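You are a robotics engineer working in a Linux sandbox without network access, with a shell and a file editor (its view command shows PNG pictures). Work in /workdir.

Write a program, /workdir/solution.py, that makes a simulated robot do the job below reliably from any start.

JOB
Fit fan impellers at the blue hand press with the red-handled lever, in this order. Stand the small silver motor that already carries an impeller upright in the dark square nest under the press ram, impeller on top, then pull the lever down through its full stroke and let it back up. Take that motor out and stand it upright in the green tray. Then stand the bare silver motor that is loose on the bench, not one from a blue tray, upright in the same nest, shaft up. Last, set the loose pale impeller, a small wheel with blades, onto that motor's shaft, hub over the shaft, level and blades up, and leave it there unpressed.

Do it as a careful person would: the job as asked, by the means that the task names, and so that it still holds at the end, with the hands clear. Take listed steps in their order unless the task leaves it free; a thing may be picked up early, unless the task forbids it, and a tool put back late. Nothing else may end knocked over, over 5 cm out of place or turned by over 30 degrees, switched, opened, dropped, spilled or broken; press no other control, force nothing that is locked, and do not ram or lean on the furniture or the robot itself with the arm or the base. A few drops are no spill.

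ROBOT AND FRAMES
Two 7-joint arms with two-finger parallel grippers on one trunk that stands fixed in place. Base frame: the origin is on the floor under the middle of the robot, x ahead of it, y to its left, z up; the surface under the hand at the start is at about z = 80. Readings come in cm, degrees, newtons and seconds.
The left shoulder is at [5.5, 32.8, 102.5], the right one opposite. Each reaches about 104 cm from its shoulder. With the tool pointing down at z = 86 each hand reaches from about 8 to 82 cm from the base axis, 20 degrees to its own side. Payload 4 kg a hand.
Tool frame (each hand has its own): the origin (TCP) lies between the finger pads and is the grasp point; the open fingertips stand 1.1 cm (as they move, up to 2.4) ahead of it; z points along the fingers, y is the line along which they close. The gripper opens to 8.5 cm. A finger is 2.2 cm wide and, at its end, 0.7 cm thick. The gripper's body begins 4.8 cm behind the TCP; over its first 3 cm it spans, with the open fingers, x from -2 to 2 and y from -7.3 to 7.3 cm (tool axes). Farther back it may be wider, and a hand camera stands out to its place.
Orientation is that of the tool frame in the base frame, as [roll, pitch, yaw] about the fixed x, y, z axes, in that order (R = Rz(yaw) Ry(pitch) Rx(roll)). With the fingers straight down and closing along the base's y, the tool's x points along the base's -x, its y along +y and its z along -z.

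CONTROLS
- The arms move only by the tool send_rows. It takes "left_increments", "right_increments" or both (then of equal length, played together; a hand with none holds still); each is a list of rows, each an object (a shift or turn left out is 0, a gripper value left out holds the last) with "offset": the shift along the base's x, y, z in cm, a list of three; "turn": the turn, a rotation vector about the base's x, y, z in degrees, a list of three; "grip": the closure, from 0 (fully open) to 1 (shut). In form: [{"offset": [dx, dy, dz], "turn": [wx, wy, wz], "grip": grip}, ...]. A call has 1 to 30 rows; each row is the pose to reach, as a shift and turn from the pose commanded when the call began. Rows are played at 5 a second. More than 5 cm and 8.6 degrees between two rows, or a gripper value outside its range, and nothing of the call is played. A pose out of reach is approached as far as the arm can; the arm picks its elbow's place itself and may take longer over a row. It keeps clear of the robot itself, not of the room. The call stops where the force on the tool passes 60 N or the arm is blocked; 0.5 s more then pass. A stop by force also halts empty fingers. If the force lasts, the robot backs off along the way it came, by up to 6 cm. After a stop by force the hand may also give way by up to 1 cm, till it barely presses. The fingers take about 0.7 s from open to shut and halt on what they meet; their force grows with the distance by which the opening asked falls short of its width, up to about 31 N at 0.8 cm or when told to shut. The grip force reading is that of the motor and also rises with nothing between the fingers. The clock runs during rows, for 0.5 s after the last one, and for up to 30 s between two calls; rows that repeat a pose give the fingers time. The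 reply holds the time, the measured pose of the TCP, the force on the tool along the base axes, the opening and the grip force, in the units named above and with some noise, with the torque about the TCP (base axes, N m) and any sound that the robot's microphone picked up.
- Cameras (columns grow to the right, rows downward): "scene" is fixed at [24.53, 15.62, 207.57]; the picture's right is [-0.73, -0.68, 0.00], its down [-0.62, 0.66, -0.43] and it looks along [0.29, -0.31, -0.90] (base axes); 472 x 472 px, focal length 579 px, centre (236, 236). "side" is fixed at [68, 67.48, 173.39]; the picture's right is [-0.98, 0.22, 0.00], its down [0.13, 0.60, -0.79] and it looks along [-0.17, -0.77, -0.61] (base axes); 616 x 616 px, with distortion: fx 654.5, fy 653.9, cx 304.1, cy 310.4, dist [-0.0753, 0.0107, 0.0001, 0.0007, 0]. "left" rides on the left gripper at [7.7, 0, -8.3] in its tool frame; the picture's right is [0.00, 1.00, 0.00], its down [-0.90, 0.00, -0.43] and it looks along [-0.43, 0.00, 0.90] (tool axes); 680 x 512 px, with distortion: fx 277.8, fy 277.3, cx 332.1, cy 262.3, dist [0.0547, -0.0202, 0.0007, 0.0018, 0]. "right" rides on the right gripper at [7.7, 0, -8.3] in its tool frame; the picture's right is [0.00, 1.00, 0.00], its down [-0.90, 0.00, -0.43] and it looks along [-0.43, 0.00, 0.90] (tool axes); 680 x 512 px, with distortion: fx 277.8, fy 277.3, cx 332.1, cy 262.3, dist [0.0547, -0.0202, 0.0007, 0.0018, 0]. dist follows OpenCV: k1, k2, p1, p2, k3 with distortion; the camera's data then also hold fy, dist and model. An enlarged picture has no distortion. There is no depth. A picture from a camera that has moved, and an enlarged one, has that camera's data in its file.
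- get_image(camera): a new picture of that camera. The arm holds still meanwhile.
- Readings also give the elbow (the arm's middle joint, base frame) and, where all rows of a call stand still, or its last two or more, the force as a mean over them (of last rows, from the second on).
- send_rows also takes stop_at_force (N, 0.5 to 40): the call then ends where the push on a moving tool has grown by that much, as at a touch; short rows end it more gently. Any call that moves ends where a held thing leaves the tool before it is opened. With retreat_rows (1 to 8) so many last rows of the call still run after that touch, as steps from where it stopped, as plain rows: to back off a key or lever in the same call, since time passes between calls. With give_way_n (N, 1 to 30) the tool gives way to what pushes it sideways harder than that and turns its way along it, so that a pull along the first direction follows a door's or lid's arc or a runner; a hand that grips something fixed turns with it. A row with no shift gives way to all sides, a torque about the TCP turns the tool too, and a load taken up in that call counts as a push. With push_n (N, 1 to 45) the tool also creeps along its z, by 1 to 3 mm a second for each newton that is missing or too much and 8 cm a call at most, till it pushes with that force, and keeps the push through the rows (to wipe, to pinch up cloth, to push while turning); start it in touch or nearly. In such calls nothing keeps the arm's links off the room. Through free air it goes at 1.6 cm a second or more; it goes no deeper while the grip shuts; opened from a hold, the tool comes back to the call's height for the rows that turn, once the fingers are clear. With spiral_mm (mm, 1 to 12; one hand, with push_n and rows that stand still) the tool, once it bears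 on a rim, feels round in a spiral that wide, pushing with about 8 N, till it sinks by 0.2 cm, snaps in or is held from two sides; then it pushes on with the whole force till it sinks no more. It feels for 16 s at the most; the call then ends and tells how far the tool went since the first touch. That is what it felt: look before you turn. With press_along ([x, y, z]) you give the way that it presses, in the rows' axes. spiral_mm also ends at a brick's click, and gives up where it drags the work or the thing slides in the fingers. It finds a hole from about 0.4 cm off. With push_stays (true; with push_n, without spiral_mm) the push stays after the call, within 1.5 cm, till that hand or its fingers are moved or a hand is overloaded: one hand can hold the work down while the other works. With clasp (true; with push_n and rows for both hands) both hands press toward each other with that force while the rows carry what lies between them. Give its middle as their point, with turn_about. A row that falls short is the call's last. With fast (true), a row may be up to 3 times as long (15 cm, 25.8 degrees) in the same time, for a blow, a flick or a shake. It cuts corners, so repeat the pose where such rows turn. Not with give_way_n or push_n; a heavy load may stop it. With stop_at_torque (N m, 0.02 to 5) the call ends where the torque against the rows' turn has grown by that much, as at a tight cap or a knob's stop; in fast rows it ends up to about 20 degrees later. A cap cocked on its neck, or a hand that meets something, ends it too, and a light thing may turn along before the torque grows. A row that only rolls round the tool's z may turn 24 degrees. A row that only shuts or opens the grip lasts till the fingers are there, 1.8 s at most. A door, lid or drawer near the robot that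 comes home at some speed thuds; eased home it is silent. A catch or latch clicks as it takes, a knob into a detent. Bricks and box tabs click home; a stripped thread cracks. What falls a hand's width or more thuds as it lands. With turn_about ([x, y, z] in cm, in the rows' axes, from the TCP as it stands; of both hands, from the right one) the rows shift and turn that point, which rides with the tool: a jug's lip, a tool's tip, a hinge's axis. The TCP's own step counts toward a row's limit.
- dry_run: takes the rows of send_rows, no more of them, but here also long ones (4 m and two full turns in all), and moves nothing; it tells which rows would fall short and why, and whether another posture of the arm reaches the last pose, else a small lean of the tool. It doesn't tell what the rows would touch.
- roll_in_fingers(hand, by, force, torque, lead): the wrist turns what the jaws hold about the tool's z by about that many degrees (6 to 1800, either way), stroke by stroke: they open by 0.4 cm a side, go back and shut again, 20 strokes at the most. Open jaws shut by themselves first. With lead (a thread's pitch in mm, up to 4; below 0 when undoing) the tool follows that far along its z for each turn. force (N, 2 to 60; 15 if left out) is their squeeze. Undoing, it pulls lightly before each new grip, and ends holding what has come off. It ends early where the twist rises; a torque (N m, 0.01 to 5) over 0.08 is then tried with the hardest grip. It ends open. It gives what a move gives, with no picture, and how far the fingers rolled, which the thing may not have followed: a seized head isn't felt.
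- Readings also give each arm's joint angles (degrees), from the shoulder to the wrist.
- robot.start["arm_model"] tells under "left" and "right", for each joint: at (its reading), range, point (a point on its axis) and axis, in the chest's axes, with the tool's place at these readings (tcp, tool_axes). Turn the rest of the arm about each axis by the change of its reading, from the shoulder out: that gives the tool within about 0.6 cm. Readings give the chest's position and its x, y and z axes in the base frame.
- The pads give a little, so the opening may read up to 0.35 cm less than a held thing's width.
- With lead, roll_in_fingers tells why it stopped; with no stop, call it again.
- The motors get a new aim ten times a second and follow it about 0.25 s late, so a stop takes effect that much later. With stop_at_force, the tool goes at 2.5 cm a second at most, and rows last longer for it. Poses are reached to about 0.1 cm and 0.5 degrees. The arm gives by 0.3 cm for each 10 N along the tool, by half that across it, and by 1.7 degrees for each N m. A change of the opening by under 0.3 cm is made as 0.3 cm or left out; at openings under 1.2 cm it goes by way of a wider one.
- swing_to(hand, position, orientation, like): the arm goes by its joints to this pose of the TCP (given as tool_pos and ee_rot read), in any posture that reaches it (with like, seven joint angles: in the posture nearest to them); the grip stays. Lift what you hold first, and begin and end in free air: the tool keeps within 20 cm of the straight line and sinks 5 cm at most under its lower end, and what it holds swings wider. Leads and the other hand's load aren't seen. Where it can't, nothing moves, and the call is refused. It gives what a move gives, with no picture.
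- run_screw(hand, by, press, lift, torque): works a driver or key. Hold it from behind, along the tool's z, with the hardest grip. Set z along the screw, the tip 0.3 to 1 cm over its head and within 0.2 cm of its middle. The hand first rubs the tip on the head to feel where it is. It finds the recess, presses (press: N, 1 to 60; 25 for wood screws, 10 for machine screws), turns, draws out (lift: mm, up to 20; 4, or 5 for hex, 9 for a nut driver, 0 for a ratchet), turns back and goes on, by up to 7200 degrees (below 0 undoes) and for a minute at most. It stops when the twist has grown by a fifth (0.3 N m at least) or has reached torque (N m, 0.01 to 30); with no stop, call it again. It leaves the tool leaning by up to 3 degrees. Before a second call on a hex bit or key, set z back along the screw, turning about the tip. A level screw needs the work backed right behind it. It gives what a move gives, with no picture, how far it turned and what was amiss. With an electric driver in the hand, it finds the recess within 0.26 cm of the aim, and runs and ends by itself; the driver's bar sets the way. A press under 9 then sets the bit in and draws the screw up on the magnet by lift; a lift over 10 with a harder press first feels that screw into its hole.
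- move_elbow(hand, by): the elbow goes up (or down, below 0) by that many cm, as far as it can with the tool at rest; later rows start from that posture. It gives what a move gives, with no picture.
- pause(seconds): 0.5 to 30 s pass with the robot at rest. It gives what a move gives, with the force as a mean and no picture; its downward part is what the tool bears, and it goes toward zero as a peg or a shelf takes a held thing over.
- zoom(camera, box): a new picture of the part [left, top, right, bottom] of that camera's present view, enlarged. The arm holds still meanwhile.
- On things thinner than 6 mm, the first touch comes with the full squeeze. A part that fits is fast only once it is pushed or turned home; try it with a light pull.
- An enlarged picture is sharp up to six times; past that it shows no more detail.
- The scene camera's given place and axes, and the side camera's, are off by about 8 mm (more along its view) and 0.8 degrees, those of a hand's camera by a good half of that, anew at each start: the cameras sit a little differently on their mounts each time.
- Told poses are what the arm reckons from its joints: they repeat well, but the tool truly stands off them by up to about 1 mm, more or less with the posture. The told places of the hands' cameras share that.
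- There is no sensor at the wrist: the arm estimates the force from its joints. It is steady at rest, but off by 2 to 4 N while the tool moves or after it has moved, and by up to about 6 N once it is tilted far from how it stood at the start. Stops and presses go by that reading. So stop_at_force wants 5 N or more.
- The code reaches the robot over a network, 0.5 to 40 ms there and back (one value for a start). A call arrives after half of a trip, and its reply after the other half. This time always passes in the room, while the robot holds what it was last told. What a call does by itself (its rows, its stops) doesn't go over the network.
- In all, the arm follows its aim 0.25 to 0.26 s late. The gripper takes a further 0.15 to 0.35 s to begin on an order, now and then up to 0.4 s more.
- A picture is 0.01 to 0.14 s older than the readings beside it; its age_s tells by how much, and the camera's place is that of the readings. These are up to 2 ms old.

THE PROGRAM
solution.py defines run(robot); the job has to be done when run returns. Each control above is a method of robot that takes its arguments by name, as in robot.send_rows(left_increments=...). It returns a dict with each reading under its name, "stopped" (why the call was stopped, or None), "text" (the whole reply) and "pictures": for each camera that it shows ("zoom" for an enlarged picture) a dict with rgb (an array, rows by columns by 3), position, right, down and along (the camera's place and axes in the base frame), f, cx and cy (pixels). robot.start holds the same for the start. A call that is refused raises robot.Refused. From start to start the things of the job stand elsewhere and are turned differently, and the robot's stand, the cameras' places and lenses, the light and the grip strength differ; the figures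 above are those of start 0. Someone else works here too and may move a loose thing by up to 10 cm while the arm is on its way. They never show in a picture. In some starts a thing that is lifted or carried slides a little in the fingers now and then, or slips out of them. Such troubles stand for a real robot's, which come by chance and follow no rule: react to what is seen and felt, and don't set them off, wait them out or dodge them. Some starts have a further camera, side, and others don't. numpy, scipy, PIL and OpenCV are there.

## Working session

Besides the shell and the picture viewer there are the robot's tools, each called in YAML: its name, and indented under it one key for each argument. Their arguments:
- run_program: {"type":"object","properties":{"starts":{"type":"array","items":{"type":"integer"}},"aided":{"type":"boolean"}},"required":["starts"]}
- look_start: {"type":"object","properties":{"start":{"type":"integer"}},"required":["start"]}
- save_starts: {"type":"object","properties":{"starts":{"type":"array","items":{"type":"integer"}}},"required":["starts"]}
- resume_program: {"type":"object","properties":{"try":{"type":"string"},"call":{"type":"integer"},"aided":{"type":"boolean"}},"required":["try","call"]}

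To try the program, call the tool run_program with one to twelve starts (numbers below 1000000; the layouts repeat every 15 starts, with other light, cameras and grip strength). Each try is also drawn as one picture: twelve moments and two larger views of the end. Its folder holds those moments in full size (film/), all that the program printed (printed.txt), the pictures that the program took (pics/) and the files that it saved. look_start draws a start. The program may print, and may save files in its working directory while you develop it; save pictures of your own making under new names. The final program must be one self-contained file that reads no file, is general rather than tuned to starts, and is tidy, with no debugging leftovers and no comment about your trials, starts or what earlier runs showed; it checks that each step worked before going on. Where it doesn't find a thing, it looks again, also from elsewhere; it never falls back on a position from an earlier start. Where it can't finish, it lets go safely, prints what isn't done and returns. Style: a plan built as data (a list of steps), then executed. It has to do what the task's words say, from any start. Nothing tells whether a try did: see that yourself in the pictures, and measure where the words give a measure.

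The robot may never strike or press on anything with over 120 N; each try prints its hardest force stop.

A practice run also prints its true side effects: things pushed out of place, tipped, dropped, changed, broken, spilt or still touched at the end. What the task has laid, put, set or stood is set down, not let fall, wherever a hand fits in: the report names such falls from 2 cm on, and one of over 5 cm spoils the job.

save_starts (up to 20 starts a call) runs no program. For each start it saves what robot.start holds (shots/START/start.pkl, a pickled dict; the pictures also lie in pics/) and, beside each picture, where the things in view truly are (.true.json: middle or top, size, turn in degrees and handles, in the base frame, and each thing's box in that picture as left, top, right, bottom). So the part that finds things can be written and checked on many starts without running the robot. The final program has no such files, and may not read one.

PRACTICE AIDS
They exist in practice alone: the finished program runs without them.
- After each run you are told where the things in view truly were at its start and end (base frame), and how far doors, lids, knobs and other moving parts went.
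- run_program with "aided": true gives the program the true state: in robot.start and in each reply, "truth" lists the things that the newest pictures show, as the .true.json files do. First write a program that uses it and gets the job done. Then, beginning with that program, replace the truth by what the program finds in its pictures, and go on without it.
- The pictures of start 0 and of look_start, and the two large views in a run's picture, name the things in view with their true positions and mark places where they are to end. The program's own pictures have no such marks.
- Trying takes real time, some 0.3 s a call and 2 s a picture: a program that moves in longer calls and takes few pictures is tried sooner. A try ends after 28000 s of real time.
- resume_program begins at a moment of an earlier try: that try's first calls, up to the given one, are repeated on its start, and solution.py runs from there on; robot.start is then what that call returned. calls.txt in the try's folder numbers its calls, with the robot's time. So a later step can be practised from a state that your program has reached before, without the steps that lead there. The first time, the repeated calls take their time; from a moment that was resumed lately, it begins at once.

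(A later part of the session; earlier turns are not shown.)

```bash
cd /workdir; cat src/p2_parts.py src/p4_plan.py
```

```text
# -------------------------------------------------------------------------------------- the parts

@dataclass(frozen=True)
class Grip:
    """How a part is taken: the hand's tilt, the TCP's place from the part's foot, the openings."""
    tilt: float
    back: float
    up: float
    opening: float
    width: float

    def tool(self, spots):
        """Hand poses (x, y, z, yaw) for a part whose foot and approach are given in the same form."""
        spots = np.asarray(spots, float)
        yaw = np.radians(spots[..., 3])
        return spots + np.stack([-self.back * np.cos(yaw), -self.back * np.sin(yaw), self.up + 0 * yaw, 0 * yaw], -1)


@dataclass(frozen=True)
class Kind:
    """A loose part: its bulk as cylinders (radius, bottom, top), its impeller's height, its grips."""
    name: str
    bulk: tuple
    wheel: float | None
    grips: tuple


MOTOR_RADIUS, MOTOR_BODY, SHAFT_TIP = 1.4, 3.8, 5.3
WHEEL_RADIUS, WHEEL_HEIGHT = 2.6, 1.55
BY_THE_BODY = Grip(tilt=70, back=1.35, up=2.7, opening=6.4, width=2.8)

FITTED = Kind("motor with the loose impeller", ((MOTOR_RADIUS, 0, 4.7), (WHEEL_RADIUS, 4.7, 6.3)), 4.7,
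              (BY_THE_BODY, Grip(tilt=70, back=0.7, up=6.3, opening=6.6, width=5.2)))
PRESSED = Kind("pressed motor", ((MOTOR_RADIUS, 0, 4.2), (WHEEL_RADIUS, 4.2, 5.8)), 4.2,
               (BY_THE_BODY, Grip(tilt=70, back=0.7, up=5.8, opening=6.6, width=5.2)))
BARE = Kind("bare motor", ((MOTOR_RADIUS, 0, SHAFT_TIP),), None,
            (Grip(tilt=70, back=1.1, up=2.75, opening=5.4, width=2.8),
             Grip(tilt=70, back=1.2, up=5.95, opening=3.6, width=0.3)))
WHEEL = Kind("impeller", ((WHEEL_RADIUS, 0, WHEEL_HEIGHT),), 0.0,
             (Grip(tilt=66, back=0.7, up=2.05, opening=6.8, width=5.2),
              Grip(tilt=0, back=0.0, up=2.5, opening=6.6, width=5.2),
              Grip(tilt=25, back=0.3, up=2.6, opening=6.6, width=5.2)))

# The press, from the middle of the nest's floor: x toward its column, y to the left.
NEST_HEIGHT, NEST_HALF, NEST_OUTER, NEST_RIM = 3.8, 2.1, 2.6, 0.6
PLATE = (-6.3, 15.0, -7.5, 7.5, -0.8)  # front, back, right, left, top
PRESS_STANDING = (PLATE, (6.5, 15.0, -3.7, 3.7, 40.0))
PRESS_HANGING = ((-1.5, 1.5, -1.5, 1.5, 11.3), (-3.2, 12.0, -3.7, 3.7, 16.5), (0.5, 12.0, -8.0, 0.0, 18.5))
LEVER_PIVOT, LEVER_REST, LEVER_STROKE, LEVER_GRIP = np.array([3.0, -6.0, 21.1]), 72.9, 100.0, 20.5

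TRAY_HALF, TRAY_WALL, TRAY_HEIGHT, TRAY_FLOOR = np.array([12.0, 8.5]), 0.6, 3.0, 0.4


@dataclass
class Pose:
    """Where a thing is: its origin (a part's foot, the nest's floor, under the tray's middle) and axes."""
    at: np.ndarray
    axes: np.ndarray

    def place(self, points):
        return self.at + np.asarray(points, float) @ self.axes.T

    @property
    def yaw(self):
        return np.degrees(np.arctan2(self.axes[1, 0], self.axes[0, 0]))

    @property
    def lean(self):
        return np.degrees(np.arccos(np.clip(self.axes[2, 2], -1, 1)))


def standing(at, yaw=0.0):
    return Pose(np.array(at, float), turn(yaw * UP))


def rectangle(front, back, right, left, height=0.0):
    return np.array([[front, right, height], [back, right, height], [back, left, height], [front, left, height]])


def tray_walls(height):
    (x, y), wall = TRAY_HALF, TRAY_WALL
    return [rectangle(*wall_box, height) for wall_box in
            ((-x, x, -y, wall - y), (-x, x, y - wall, y), (-x, wall - x, -y, y), (x - wall, x, -y, y))]


def pad_tip(opening):
    """How far the fingertips stand ahead of the TCP; they swing forward as they close."""
    return np.sqrt(32.5 - (opening / 2 - 0.6) ** 2) - 3.28


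# ------------------------------------------------------------------------------- finding the way

CELL = 0.25
MAP_CORNER, MAP_SHAPE = np.array([-10.0, -80.0]), (480, 720)
MARGINS = (1.5, 1.0, 0.6, 0.25)


def hand_cloud(tilt, opening, held=None, grip=None, sag=0.0):
    """Points on the hand and on what it holds, from the TCP: ahead, to the left, up."""
    tip, inner, knuckle = pad_tip(opening), opening / 2, 4.6 + 0.32 * opening
    points = [grid([-1.1, 1.1], [inner, inner + 0.75], spaced(tip - 3.75, tip, 1.0))]
    sides = [-1, 1] if tilt < STEEP else [-1]
    for z in spaced(tip - 3.2, -7.8, 1.0):
        outer = np.interp(-z, [3.2 - tip, 4.8], [inner + 1.4, knuckle])
        across = spaced(0 if z < -4.8 else inner, outer, 1.2)
        points.append(grid(np.multiply(sides, 1.95 if z < -3 else 1.35), across, [z]))
    for z in np.r_[spaced(-7.8, -20, 1.3), -23, -27, -31, -35]:
        body = ring(3.8 if z > -12.5 else 4.7, z, 16)
        points.append(body if tilt < STEEP else body[body[:, 0] < 0.01])
    points.append(grid([-5.4], [0, 1.3, 2.6], spaced(-12.2, -8.5, 1.3)))
    points += [grid([6.4, 9.8], [0, 1.5], [-11.4, -8.2]), grid([7.6], [0, 4.5], [-15, -12.6])]
    points = np.vstack(points)
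    points = np.unique(np.vstack([points, points * [1, -1, 1]]).round(3), axis=0) @ tool_axes(0, tilt).T
    if held:
        body = [ring(radius, z, 12) for radius, bottom, top in held.bulk for z in (bottom - sag, top)]
        points = np.vstack([points, np.vstack(body) + [grip.back, 0, -grip.up]])
    return points


class Room:
    """Maps of how high things stand on the bench and how low they hang over it."""

    def __init__(self, scene, without=None):
        self.level = scene.level
        self.floor = np.full(MAP_SHAPE, -np.inf, np.float32)
        self.ceiling = np.full(MAP_SHAPE, np.inf, np.float32)
        self.grown = {}
        solids = [scene.press.place(rectangle(*box)) for box in PRESS_STANDING]
        solids += [scene.press.place(rectangle(-NEST_OUTER, NEST_OUTER, -NEST_OUTER, NEST_OUTER, NEST_RIM))]
        solids += [scene.tray.place(wall) for wall in tray_walls(TRAY_HEIGHT)]
        for kind, pose in scene.parts.items():
            if kind is not without:
                solids += [pose.place(np.vstack([ring(radius, z, 16) for z in (bottom, top)]))
                           for radius, bottom, top in kind.bulk]
        for solid in sorted(solids, key=lambda points: points[:, 2].max()):
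            self.draw(self.floor, solid, solid[:, 2].max())
        for box in reversed(PRESS_HANGING):
            solid = scene.press.place(rectangle(*box))
            self.draw(self.ceiling, solid, solid[0, 2])
        self.floor[scene.clutter] = self.level + 40

    @staticmethod
    def draw(chart, points, height):
        cells = np.round(16 * (points[:, :2] - MAP_CORNER) / CELL).astype(np.int32)
        cv2.fillConvexPoly(chart, cv2.convexHull(cells[:, ::-1].copy()), float(height), shift=4)

    def limits(self, poses, cloud, margin):
        """Lowest and highest TCP height at each pose that keeps this far beside everything."""
        if margin not in self.grown:
            disc = cv2.getStructuringElement(cv2.MORPH_ELLIPSE, (2 * round(margin / CELL) + 1,) * 2)
            self.grown[margin] = cv2.dilate(self.floor, disc), cv2.erode(self.ceiling, disc)
        floor, ceiling = self.grown[margin]
        yaw = np.radians(poses[..., 3:]).astype(np.float32)
        ahead, left, up = cloud.T.astype(np.float32)
        cells = ((poses[..., :2] - MAP_CORNER) / CELL + 0.5).astype(np.float32)
        row = cells[..., :1] + (np.cos(yaw) * ahead - np.sin(yaw) * left) / CELL
        column = cells[..., 1:] + (np.sin(yaw) * ahead + np.cos(yaw) * left) / CELL
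        cell = (np.clip(row, 0, MAP_SHAPE[0] - 1).astype(np.int32) * MAP_SHAPE[1]
                + np.clip(column, 0, MAP_SHAPE[1] - 1).astype(np.int32))
        return (floor.ravel()[cell] - up).max(-1), (ceiling.ravel()[cell] - up).min(-1)

    def clearance(self, poses, cloud, rise):
        """The widest margin with which the hand can stand at each pose and rise from it; 0 if none."""
        best = np.zeros(len(poses))
        for margin in reversed(MARGINS):
            low, high = self.limits(poses, cloud, margin)
            best[(low + min(margin, 0.35) <= poses[:, 2]) & (poses[:, 2] + rise + 0.5 <= high)] = margin
        return best


def route(arm, room, start, goal, cloud, tilt, lowest):
    """A curve of poses (x, y, z, yaw) from over the start to over the goal, short and low.

    Carrying low keeps a slip from becoming a fall. Curves with two free control points are
    compared; each gets the least height that clears what is under the hand.
    """
    def curves(controls, count):
        t = np.linspace(0, 1, count)[:, None]
        return (start + t * (goal - start) + 3 * t * (1 - t) ** 2 * controls[:, :1]
                + 3 * t ** 2 * (1 - t) * controls[:, 1:])

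    def lifted(paths, margin):
        low, high = room.limits(paths, cloud, margin)
        low = ndimage.maximum_filter1d(np.maximum(low + 1.0, lowest), 2, axis=1)
        steps = np.linalg.norm(np.diff(paths, axis=1) * [1, 1, 0, 0.2], axis=-1)
        along = np.cumsum(np.pad(steps, ((0, 0), (1, 0))), axis=1)
        paths[..., 2] = (low[:, None] - np.abs(along[:, None] - along[..., None])).max(-1)
        slack = arm.slack(paths[..., :3], paths[..., 3], tilt)
        cost = np.sum(steps * (1 + 0.7 * (paths[:, 1:, 2] - lowest) + np.maximum(2 - slack[:, 1:], 0)), axis=1)
        allowed = np.minimum(slack[:, [0, -1]].min(axis=1, keepdims=True) - 0.5, 0)
        blocked = (paths[..., 2] > np.minimum(high - 0.5, lowest + 20)) | (slack < allowed)
        return np.where(blocked.any(axis=1) | (goal[2] > high[:, -1]), np.inf, cost)

    random = np.random.default_rng(0)
    for margin in MARGINS:
        controls = random.normal(size=(300, 2, 4)) * [20, 20, 0, 40] * np.linspace(0, 1, 300)[:, None, None]
        costs = lifted(curves(controls, 24), margin)
        nearby = controls[costs.argmin()] + random.normal(size=(100, 2, 4)) * [3, 3, 0, 8]
        controls, costs = np.vstack([controls, nearby]), np.r_[costs, lifted(curves(nearby, 24), margin)]
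        paths = curves(controls[np.argsort(costs)[:12]], 100)
        costs = lifted(paths, margin)
        if np.isfinite(costs.min()):
            return paths[costs.argmin()]
    return None
```

```bash
cd /workdir; cat src/p5_job.py; cat dev/aided_scene.py dev/aided_run.py mk_aided.sh
```

```text
# ---------------------------------------------------------------------------------------- the job

HOVER, CARRY_GAP, TRAVEL_HEIGHT, LEVER_TILT = 6.8, 1.7, 10.0, 87
HOME = np.array([47.0, -7.0, 102.0, -45.0])  # free air in front of the machines, where the wrist changes its bend
LOOKOUTS, LOOKOUT_TILT = np.array([[40.0, -14.0, 109.0, -15.0], [39.0, 14.0, 109.0, 0.0]]), 22


class NoWay(Trouble):
    """The part cannot be taken where it stands in a way that suits its place."""


class Nest:
    """A place for a part: the spots (x, y, z, approach) it offers and whether a part sits in it."""
    standoff, grips = 0.0, slice(1)

    def spots(self, scene):
        return grid(*scene.press.at[:, None], scene.press.yaw + spaced(-35, 35, 5))

    def holds(self, scene, pose):
        offset = pose.at - scene.press.at
        return np.hypot(*offset[:2]) < 0.45 and abs(offset[2]) < 0.3 and pose.lean < 5

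    def renew(self, scene, spot):
        return spot


class Tray:
    standoff, grips = 0.0, slice(None)

    def spots(self, scene):
        reach = TRAY_HALF - TRAY_WALL - 3.2
        feet = scene.tray.place(grid(spaced(-reach[0], reach[0], 1.4), spaced(-reach[1], reach[1], 1.6), [TRAY_FLOOR]))
        return np.vstack([grid(*foot[:, None], spaced(-130, 40, 7.5)) for foot in feet])

    def holds(self, scene, pose):
        inside = (pose.at - scene.tray.at) @ scene.tray.axes
        return np.all(np.abs(inside[:2]) < TRAY_HALF - TRAY_WALL - 1.2) and inside[2] < 1.0 and pose.lean < 6

    def renew(self, scene, spot):
        before = scene.tray
        scene.measure_tray()
        return spot if np.linalg.norm(scene.tray.at - before.at) < 0.6 else None


class Shaft:
    standoff, grips = 5.5, slice(1)

    def spots(self, scene):
        return grid(*scene.parts[BARE].place([0, 0, SHAFT_TIP])[:, None], scene.press.yaw + spaced(-8, 8, 4))

    def holds(self, scene, pose):
        offset = pose.at - scene.parts[BARE].place([0, 0, SHAFT_TIP])
        return np.hypot(*offset[:2]) < 0.3 and abs(offset[2]) < 0.4 and pose.lean < 6

    def renew(self, scene, spot):
        scene.measure_shaft()
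        return np.r_[self.spots(scene)[0, :3], spot[3]]


class OpenBench:
    """Free bench near a hemmed-in part, from where it can be taken with level fingers."""
    standoff, grips = 0.0, slice(None)

    def __init__(self, kind):
        self.kind = kind

    def roomy(self, scene, feet):
        room = Room(scene, without=self.kind)
        around = np.vstack([ring(radius, 0, 24) for radius in (2, 4, 6)])
        return room.limits(np.column_stack([feet, np.zeros(len(feet))]), around, 1.0)[0] < scene.level

    def spots(self, scene):
        feet = grid(*(scene.parts[self.kind].at[:2, None] + spaced(-18, 18, 2)), [scene.level])
        on_bench = np.vstack([scene.press.place(rectangle(*PLATE)), *map(scene.tray.place, tray_walls(0))])
        feet = feet[spatial.Delaunay(on_bench[:, :2]).find_simplex(feet[:, :2]) >= 0]
        feet = feet[self.roomy(scene, feet) & (feet[:, 0] < scene.press.at[0] - 8)]
        return np.vstack([np.empty((0, 4))] + [grid(*foot[:, None], spaced(-180, 120, 20)) for foot in feet])

    def holds(self, scene, pose):
        return self.roomy(scene, pose.at[None])[0] and pose.lean < 5

    def renew(self, scene, spot):
        return spot


class Job:
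    def __init__(self, robot):
        self.robot = robot
        self.arm = Arm(robot, "left")
        self.scene = Scene(robot, self.arm)

    # Moving about

    @property
    def here(self):
        return np.r_[self.arm.position, self.arm.yaw]

    def follow(self, path, tilts, step):
        """Go along planned poses at an even pace, with a short rest at the corners of the ends."""
        lengths = np.linalg.norm(np.diff(path, axis=0) * [1, 1, 1, 0.45], axis=1)
        along = np.r_[0, np.cumsum(lengths)]
        table = np.column_stack([path, np.linspace(*tilts, len(path))])
        marks = np.r_[0, spaced(0, along[-1], step), along[-1]]
        rows = np.column_stack([np.interp(marks, along, column) for column in table.T])
        self.arm.follow([(row[:3], tool_axes(*row[3:])) for row in rows], 1.05 * step)

    def cross(self, goal, tilt):
        """Take the empty hand to a pose (x, y, z, yaw), over the low things and round the tall ones."""
        tilts = (self.arm.tilt, tilt)
        if np.abs(self.here - goal).max() > 0.3 or abs(tilts[0] - tilt) > 1:
            cloud = np.vstack([hand_cloud(each, self.arm.opening) for each in tilts])
            path = route(self.arm, Room(self.scene), self.here, goal, cloud, tilt, self.scene.level + TRAVEL_HEIGHT)
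            if path is None:
                raise Trouble("no free way for the hand")
            self.follow(np.vstack([self.here, path, goal]), tilts, 3.5)
        self.arm.raise_elbow()

    def travel(self, goal, tilt, opening):
        """Go to a pose, by way of home if the wrist has to bend the other way for it."""
        angles = self.arm.reading("joint angles")
        if (angles[5] > 0) != (tilt < STEEP) or abs(angles[4]) > 135:
            self.cross(HOME, 0 if self.arm.tilt < STEEP else 70)
            self.arm.swing(self.arm.posture(HOME, tilt))
        self.cross(goal, tilt)
        if abs(self.arm.opening - opening) > 0.3:
            self.arm.set_opening(opening)

    def get_ready(self):
        """Turn the right arm aside and bring the left one into its working posture."""
        other = Arm(self.robot, "right")
        angles = other.reading("joint angles")
        wanted = -70 * np.sign(other.model_axes[0, 2])
        first = np.clip(angles[0] + wanted, *(other.limits[0] + [6, -6])) - angles[0]
        angles[0] += first
        angles[2] += (wanted - first) * np.sign(other.model_axes[0, 2] * other.model_axes[2, 2])
        other.swing(angles)
        self.arm.reply = other.reply
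        self.arm.swing(self.arm.posture(LOOKOUTS[1], LOOKOUT_TILT))
        self.scene.pic('survey'); self.follow(np.array([self.here, LOOKOUTS[0]]), (LOOKOUT_TILT,) * 2, 4); self.scene.pic('survey')

    # Taking and setting down

    def rate(self, room, grip, poses, rise):
        """A cost for each hand pose: low with room round the fingers and the arm far from its limits."""
        slack = np.minimum(*(self.arm.slack(poses[:, :3] + up * UP, poses[:, 3], grip.tilt) for up in (0, rise)))
        clearance = room.clearance(poses, hand_cloud(grip.tilt, grip.opening), rise)
        cost = 15 / np.maximum(clearance, 0.01) + 2.5 * np.maximum(5 - slack, 0)
        return np.where((clearance > 0) & (slack > 0), cost, np.inf)

    def carrying_way(self, kind, grip, start, spot, place):
        goal = grip.tool(spot) - place.standoff * np.r_[heading(spot[3]), 0] + [0, 0, 0.8, 0]
        cloud = hand_cloud(grip.tilt, grip.width, kind, grip, sag=CARRY_GAP - 1)
        path = route(self.arm, Room(self.scene, without=kind), start, goal, cloud, grip.tilt,
                     self.scene.level + grip.up + CARRY_GAP)
        if path is not None and path[-1, 2] < goal[2]:
            path[:, 2] = np.maximum(path[:, 2], goal[2] - np.linalg.norm(path[:, :2] - goal[:2], axis=1))
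        return path

    def choose(self, kind, place):
        """The grip, the direction to take the part from, and the spot to set it on."""
        room = Room(self.scene, without=kind)
        foot, press = self.scene.parts[kind].at, self.scene.press
        under_ram = np.linalg.norm((foot - press.at)[:2]) < 4
        takes = grid(*foot[:, None], press.yaw + spaced(-45, 45, 5) if under_ram else spaced(-180, 120, 5))
        spots = place.spots(self.scene)
        for grip in kind.grips[place.grips] if len(spots) else ():
            gap = (takes[:, None] - spots) * [0.3, 0.3, 0, 0.12]
            costs = (self.rate(room, grip, grip.tool(takes), HOVER)[:, None] + np.linalg.norm(gap, axis=-1)
                     + self.rate(room, grip, grip.tool(spots), 1.0 if place.standoff else HOVER))
            for _ in range(5):
                take, spot = np.unravel_index(costs.argmin(), costs.shape)
                if not np.isfinite(costs[take, spot]):
                    break
                if self.carrying_way(kind, grip, grip.tool(takes[take]), spots[spot], place) is not None:
                    return grip, takes[take, 3], spots[spot]
                costs[np.ix_(np.abs(takes[:, 3] - takes[take, 3]) < 20, np.abs(spots[:, 3] - spots[spot, 3]) < 20)] = np.inf
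        raise NoWay(f"no free way to take the {kind.name} and set it down")

    def take(self, kind, place):
        """Hover over the part until what is seen there agrees with the plan, then grip it."""
        for _ in range(5):
            grip, yaw, spot = self.choose(kind, place)
            planned = self.scene.parts[kind].at
            self.travel(grip.tool(np.r_[planned + HOVER * UP, yaw]), grip.tilt, grip.opening)
            if self.scene.check_around(kind) and np.linalg.norm(self.scene.parts[kind].at - planned) < 0.5:
                break
            if kind not in self.scene.parts:
                raise Trouble(f"the {kind.name} is not where it was")
        else:
            raise Trouble(f"the {kind.name} does not stay put")
        position, axes = grip.tool(np.r_[self.scene.parts[kind].at, yaw])[:3], tool_axes(yaw, grip.tilt)
        self.arm.follow([(position + (HOVER - 1) * UP, axes)], 1.0)
        if self.arm.send([(position + height * UP, axes) for height in spaced(HOVER - 1.4, 0, 0.45)], stop_at_force=9):
            raise Trouble("the fingers met something on their way down")
        self.arm.set_opening(0)
        if abs(self.arm.opening - grip.width + 0.15) > 0.45:
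            raise Trouble(f"the fingers did not close on the {kind.name}")
        return grip, spot

    def in_hand(self, kind, grip):
        """The pose of the held part, as the hand's camera shows it."""
        if abs(self.arm.opening - grip.width + 0.15) > 0.6:
            raise Trouble(f"the {kind.name} has left the fingers")
        return self.scene.measure_held(kind, grip)

    def set_down(self, kind, grip, spot):
        """Level the held part, bring its foot over the spot and lower it until it bears."""
        for _ in range(4):
            held = self.in_hand(kind, grip)
            lean = np.cross(held.axes[:, 2], UP) * np.degrees(1)
            axes = turn(lean) @ self.arm.axes if 1.5 < held.lean < 6 else self.arm.axes
            arm = axes @ self.arm.axes.T @ (self.arm.position - held.at)
            height = max(held.at[2] - spot[2], 0)
            low = 0.35 + kind.bulk[0][0] * np.sin(np.radians(held.lean))
            if np.hypot(*(held.at - spot[:3])[:2]) < 0.03 and height < low + 0.2:
                break
            self.arm.follow([(spot[:3] + arm + height * UP, axes), (spot[:3] + arm + low * UP, axes)], 0.8)
        if not self.arm.lower_to_touch(low + 0.8):
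            raise Trouble(f"the {kind.name} met nothing to stand on")
        self.arm.set_opening(grip.opening)

    def put(self, kind, place):
        """Move a part to a place, and look that it sits there."""
        self.scene.require(kind)
        if not place.holds(self.scene, self.scene.parts[kind]):
            grip, spot = self.take(kind, place)
            path = self.carrying_way(kind, grip, self.here, spot, place)
            if path is None:
                raise Trouble("no free way to carry the part")
            self.follow(np.vstack([self.here, path]), (grip.tilt, grip.tilt), 1.8)
            spot = place.renew(self.scene, spot)
            if spot is None:
                raise Trouble("the place has been moved")
            self.set_down(kind, grip, spot)
            self.scene.parts[kind] = standing(spot[:3])
            if place.standoff:
                self.arm.shift(2.0 * UP, 0.5)
                self.arm.shift(-7 * heading(spot[3]))
            else:
                self.arm.shift(HOVER * UP, 1.0)
        self.scene.check_around(kind)
        if kind not in self.scene.parts or not place.holds(self.scene, self.scene.parts[kind]):
            raise Trouble(f"the {kind.name} does not sit right")

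    def move(self, kind, place):
        try:
            self.put(kind, place)
        except NoWay:
            self.put(kind, OpenBench(kind))
            self.put(kind, place)

    # The lever

    def lever_pose(self, angle, aim):
        """The hand as a fork round the handle, pointing along aim, with the lever pulled by that angle."""
        elevation = np.radians(LEVER_REST + angle)
        handle = self.scene.press.axes @ [np.cos(elevation), 0, np.sin(elevation)]
        closing = unit(np.cross(aim, handle))
        position = self.scene.press.place(LEVER_PIVOT) + LEVER_GRIP * handle - 0.5 * aim
        return position, np.column_stack([np.cross(closing, aim), closing, aim])

    def lever_angle(self, aim):
        x, _, z = (self.arm.position + 0.5 * aim - self.scene.press.at) @ self.scene.press.axes - LEVER_PIVOT
        return np.degrees(np.arctan2(z, x)) % 360 - LEVER_REST

    def pull_lever(self):
        """Pull the lever to its stop with the fingers loosely round the handle, and guide it back."""
        def slack(yaw):
            aim = pointing(yaw, LEVER_TILT)
            positions = [self.lever_pose(angle, aim)[0] for angle in (0, 35, 70, 106)]
            return self.arm.slack(np.array(positions + [positions[0] - 21 * aim]), yaw, LEVER_TILT).min()

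        yaw = max(self.scene.press.yaw + spaced(-30, -60, 5), key=slack)
        aim = pointing(yaw, LEVER_TILT)
        position, axes = self.lever_pose(0, aim)
        self.travel(np.r_[position - 21 * aim, yaw], LEVER_TILT, 6.5)
        self.arm.follow([(position - 7 * aim, axes)], 2.5)
        if self.arm.send([(position - gap * aim, axes) for gap in spaced(6.5, 0, 0.5)], stop_at_force=10):
            raise Trouble("the fingers met something beside the handle")
        self.arm.set_opening(3.4)

        def sweep(first, last):
            poses = [self.lever_pose(angle, aim) for angle in spaced(first, last, 3 if last < 90 else 0.75)[1:]]
            return self.arm.send(poses, origin=self.lever_pose(first, aim))

        angle, reached, at_stop = 0, 0, False
        for goal in [87, *range(99, 120, 3)]:
            if sweep(angle, goal):
                angle = self.lever_angle(aim)
                break
            gained, angle, reached = self.lever_angle(aim) - reached, goal, self.lever_angle(aim)
            force = np.linalg.norm(self.arm.reading("force"))
            self.lever_log = (goal, round(reached, 1), round(force))
            at_stop = reached > LEVER_STROKE - 1.5 and gained < 1.2 or reached > LEVER_STROKE + 2.5
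            if at_stop or force > 48:
                break
        sweep(angle, 80)
        sweep(80, 0)
        self.arm.set_opening(6.5)
        self.arm.follow([(position - 7 * aim, axes), (position - 21 * aim, tool_axes(yaw, LEVER_TILT))], 2.5)
        if reached < LEVER_STROKE - 1.5:
            raise Trouble("the lever did not go through its stroke")
        self.scene.parts[PRESSED] = self.scene.parts.pop(FITTED)

    def stand_clear(self):
        self.arm.shift(-6 * heading(self.arm.yaw) + 3 * UP)


class Scene:
    """truth stand-in"""
    NAMES={'motor with loose impeller':(FITTED,PRESSED),'untested small motor':(BARE,),'unchecked impeller':(WHEEL,)}
    def __init__(s,robot,arm):
        s.robot,s.arm=robot,arm; s.level=80.; s.parts={}; s.clutter=np.zeros(MAP_SHAPE,bool); s.log=[]
        s.take(robot.start['truth'])
        N=s.press.at
        for (x0,x1,y0,y1) in [(-5,20,-41,-25),(-2,20,-62,-41)]:
            a=((N[:2]+[x0,y0]-MAP_CORNER)/CELL).astype(int); b=((N[:2]+[x1,y1]-MAP_CORNER)/CELL).astype(int)
            s.clutter[a[0]:b[0],max(a[1],0):b[1]]=True
    def take(s,truth,tag=''):
        seen=[]
        for t in truth:
            n=t['name']
            if n=='arbor press nest': s.press=standing(t['top'],t['yaw']+90)
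            if n=='arbor press lever': s.lever=t['now']
            if n=='passed tray' and 'centre' in t:
                p=standing(t['centre'][:2]+[80],t['yaw'])
                if hasattr(s,'tray') and np.linalg.norm(p.at-s.tray.at)>.3: print('   TRAY MOVED',s.tray.at,p.at,tag)
                s.tray=p
            if n in s.NAMES:
                k=s.NAMES[n][-1] if s.NAMES[n][-1] in s.parts else s.NAMES[n][0]
                h=.78 if k is WHEEL else 2.65
                p=standing(np.array(t['centre'])-h*UP)
                if t['tilt']>0:
                    R=turn(t['tilt']*np.cross(UP,heading(s.arm.yaw))); p=Pose(np.array(t['centre'])-h*R[:,2],R)
                if k in s.parts and np.linalg.norm(p.at-s.parts[k].at)>.3 and tag!='held': print('   MOVED',k.name,s.parts[k].at.round(1),p.at.round(1),t['tilt'],tag)
                s.parts[k]=p; seen.append(k)
        return seen
    def pic(s,tag,at=None,r=4.5):
        o=s.robot.get_image(camera='left') if at is None else None
        if o is None:
            c=s.arm.position+s.arm.axes@[7.7,0,-8.3]; d=s.arm.axes.T@(at-c); z=d@[-.43,0,.9]
            u,v=332+278*d[1]/z,262+278*(d@[-.9,0,-.43])/z; h=r*278/z; w=h*680/512
            o=s.robot.zoom(camera='left',box=[float(np.clip(u-w,0,680)),float(np.clip(v-h,0,512)),float(np.clip(u+w,0,680)),float(np.clip(v+h,0,512))])
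        import json
        p=list(o['pictures'].values())[0]
        s.log.append(dict(tag=tag,truth=o['truth'],cx=p['cx'],position=list(p['position']),tcp=list(s.arm.position),axes=s.arm.axes.tolist(),opening=s.arm.opening))
        json.dump(s.log,open('log.json','w'))
        return s.take(o['truth'],tag)
    def require(s,k): pass
    def check_around(s,k):
        s.pic('wide'); s.pic('hover',s.parts[k].place([0,0,k.bulk[-1][2]-1.2])); s.take(s.robot.get_image(camera='scene')['truth'],'scene'); return True
    def measure_tray(s): s.pic('held')
    def measure_shaft(s): s.pic('held',s.parts[BARE].place([0,0,4]),3)
    def measure_held(s,k,g):
        at=s.arm.position+g.back*heading(s.arm.yaw)-g.up*UP
        s.pic('held',at+(k.bulk[-1][2]-1.2)*UP); p=s.parts[k]
        d=(p.at-at)@turn(s.arm.yaw*UP)
        if np.abs(d).max()>.2 or p.lean>1: print('   SLID',k.name,d.round(2),p.lean)
        if k is not WHEEL and np.abs(d).max()<.12: return Pose(at,p.axes)
        return p
    def lever_truth(s):
        s.take(s.robot.get_image(camera='scene')['truth']); return s.lever

def run(robot):
    job=Job(robot)
    _call=job.arm.send
    def send(*a,**k):
        r=_call(*a,**k); t=job.arm.reply['text']
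        if 'heard' in t or 'out of reach' in t: print('   >>',job.arm.reply['time'],[l[:80] for l in t.split('\n') if 'heard' in l or 'out of reach' in l])
        q=job.arm.reading('joint angles'); qs.append(q)
        return r
    qs=[]; job.arm.send=send
    try:
        job.scene.robot.zoom(camera='left',box=[150,250,530,512])
        job.get_ready(); robot.get_image(camera='scene')
        for name,f in [('A',lambda:job.move(FITTED,Nest())),('lever',job.pull_lever),('tray',lambda:job.move(PRESSED,Tray())),('B',lambda:job.move(BARE,Nest())),('I',lambda:job.move(WHEEL,Shaft())),('clear',job.stand_clear)]:
            f(); print(name,'ok',job.lever_log if name=='lever' else '',job.arm.reply['time'],round(job.arm.yaw),np.min(qs,0).round().astype(int).tolist(),np.max(qs,0).round().astype(int).tolist()); qs.clear(); qs.append(job.arm.reading('joint angles'))
    except Trouble as e:
        print('TROUBLE',e,job.arm.reply['time'],job.here.round(1),job.arm.reading('joint angles')); job.scene.pic('after'); job.scene.take(robot.get_image(camera='scene')['truth'],'scene')
cat src/p0_head.py src/p1_arm.py src/p2_parts.py src/p4_plan.py dev/aided_scene.py src/p5_job.py dev/aided_run.py > solution.py
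```

```bash
cd /workdir; cat dev/u.py; cat tile.py; ls runs; ls runs/018_start9 runs/018_start9/pics | head -120; ls shots/0 shots/0/pics
```

```text
import json,numpy as np,cv2,sys
def pic(f):
    p=json.load(open(f.replace('.png','.json')))
    p={k:(np.array(v,float) if isinstance(v,list) else v) for k,v in p.items()}
    p['rgb']=cv2.cvtColor(cv2.imread(f),cv2.COLOR_BGR2RGB); return p
def ray(p,u,v):
    K=np.array([[p['f'],0,p['cx']],[0,p.get('fy',p['f']),p['cy']],[0,0,1]])
    x,y=cv2.undistortPoints(np.array([[[u,v]]],float),K,np.array(p.get('dist',[0]*5),float)).ravel()
    return p['along']+x*p['right']+y*p['down']
def onp(p,u,v,ax,val):
    d=ray(p,u,v); return p['position']+d*(val-p['position'][ax])/d[ax]
def tri(obs):
    A=np.zeros((3,3));b=np.zeros(3)
    for p,u,v in obs:
        d=ray(p,u,v); d/=np.linalg.norm(d); M=np.eye(3)-np.outer(d,d); A+=M; b+=M@p['position']
    return np.linalg.solve(A,b)
import sys,cv2,numpy as np
out=sys.argv[1]; n=int(sys.argv[2]); H=int(sys.argv[3]); fs=sys.argv[4:]
ims=[]
for f in fs:
    im=cv2.imread(f); s=H/im.shape[0]
    im=cv2.resize(im,None,fx=s,fy=s,interpolation=cv2.INTER_AREA if s<1 else cv2.INTER_CUBIC)
    cv2.putText(im,'/'.join(f.split('/')[-3:]).replace('/pics','')[-32:],(4,16),0,.5,(0,255,255),1)
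    ims.append(im)
w=max(i.shape[1] for i in ims); h=max(i.shape[0] for i in ims)
ims=[np.pad(i,((0,h-i.shape[0]),(0,w-i.shape[1]),(0,0))) for i in ims]
while len(ims)%n: ims.append(ims[0]*0)
cv2.imwrite(out,np.vstack([np.hstack(ims[i:i+n]) for i in range(0,len(ims),n)]))
002_start0
003_start0
004_start0
005_start0
006_start0
007_start0
008_start0
009_start0
010_start0
011_start0
012_start0
013_start1
014_start1
015_start1
016_start0
017_start1
017_start14
017_start2
018_start0
018_start12
018_start13
018_start29
018_start3
018_start8
018_start9
runs/018_start9:
calls.txt
film
film.png
log.json
pics
printed.txt
solution.py

runs/018_start9/pics:
000_left.json
000_left.png
000_right.json
000_right.png
000_scene.json
000_scene.png
000_side.json
000_side.png
001_zoom.json
001_zoom.png
011_left.json
011_left.png
013_left.json
013_left.png
014_scene.json
014_scene.png
025_left.json
025_left.png
026_zoom.json
026_zoom.png
027_scene.json
027_scene.png
033_zoom.json
033_zoom.png
036_zoom.json
036_zoom.png
038_zoom.json
038_zoom.png
040_zoom.json
040_zoom.png
046_left.json
046_left.png
047_zoom.json
047_zoom.png
048_scene.json
048_scene.png
067_left.json
067_left.png
068_zoom.json
068_zoom.png
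069_scene.json
069_scene.png
077_left.json
077_left.png
078_zoom.json
078_zoom.png
080_zoom.json
080_zoom.png
082_zoom.json
082_zoom.png
084_zoom.json
084_zoom.png
089_left.json
089_left.png
090_zoom.json
090_zoom.png
091_scene.json
091_scene.png
094_left.json
094_left.png
095_zoom.json
095_zoom.png
096_scene.json
096_scene.png
102_zoom.json
102_zoom.png
104_zoom.json
104_zoom.png
106_zoom.json
106_zoom.png
108_zoom.json
108_zoom.png
114_left.json
114_left.png
115_zoom.json
115_zoom.png
116_scene.json
116_scene.png
119_left.json
119_left.png
120_zoom.json
120_zoom.png
121_scene.json
121_scene.png
127_zoom.json
127_zoom.png
128_zoom.json
128_zoom.png
130_zoom.json
130_zoom.png
135_left.json
135_left.png
136_zoom.json
136_zoom.png
137_scene.json
137_scene.png
shots/0:
pics
start.pkl

shots/0/pics:
000_left.json
000_left.png
000_left.true.json
000_right.json
000_right.png
000_right.true.json
000_scene.json
000_scene.png
000_scene.true.json
000_side.json
000_side.png
000_side.true.json
```

View /workdir/start0/pics/000_side.png

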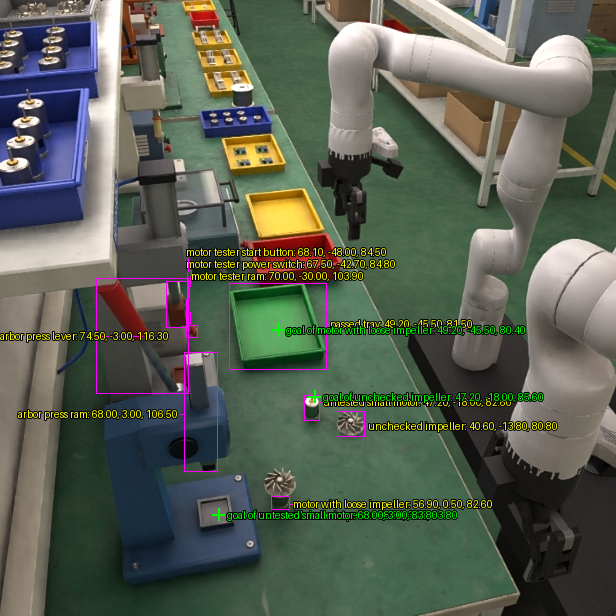

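```bash
cd /workdir; d=runs/018_start9/pics; python tile.py v/t.png 3 512 $d/000_left.png $d/000_right.png $d/000_scene.png $d/001_zoom.png $d/011_left.png $d/013_left.png $d/014_scene.png $d/025_left.png $d/026_zoom.png; python tile.py v/t2.png 3 512 $d/033_zoom.png $d/036_zoom.png $d/046_left.png $d/047_zoom.png $d/068_zoom.png $d/078_zoom.png $d/089_left.png $d/090_zoom.png $d/095_zoom.png;  python tile.py v/t3.png 3 512 $d/102_zoom.png $d/108_zoom.png $d/115_zoom.png $d/119_left.png $d/120_zoom.png $d/127_zoom.png $d/128_zoom.png $d/130_zoom.png $d/136_zoom.png
```

```text
(no output)
```

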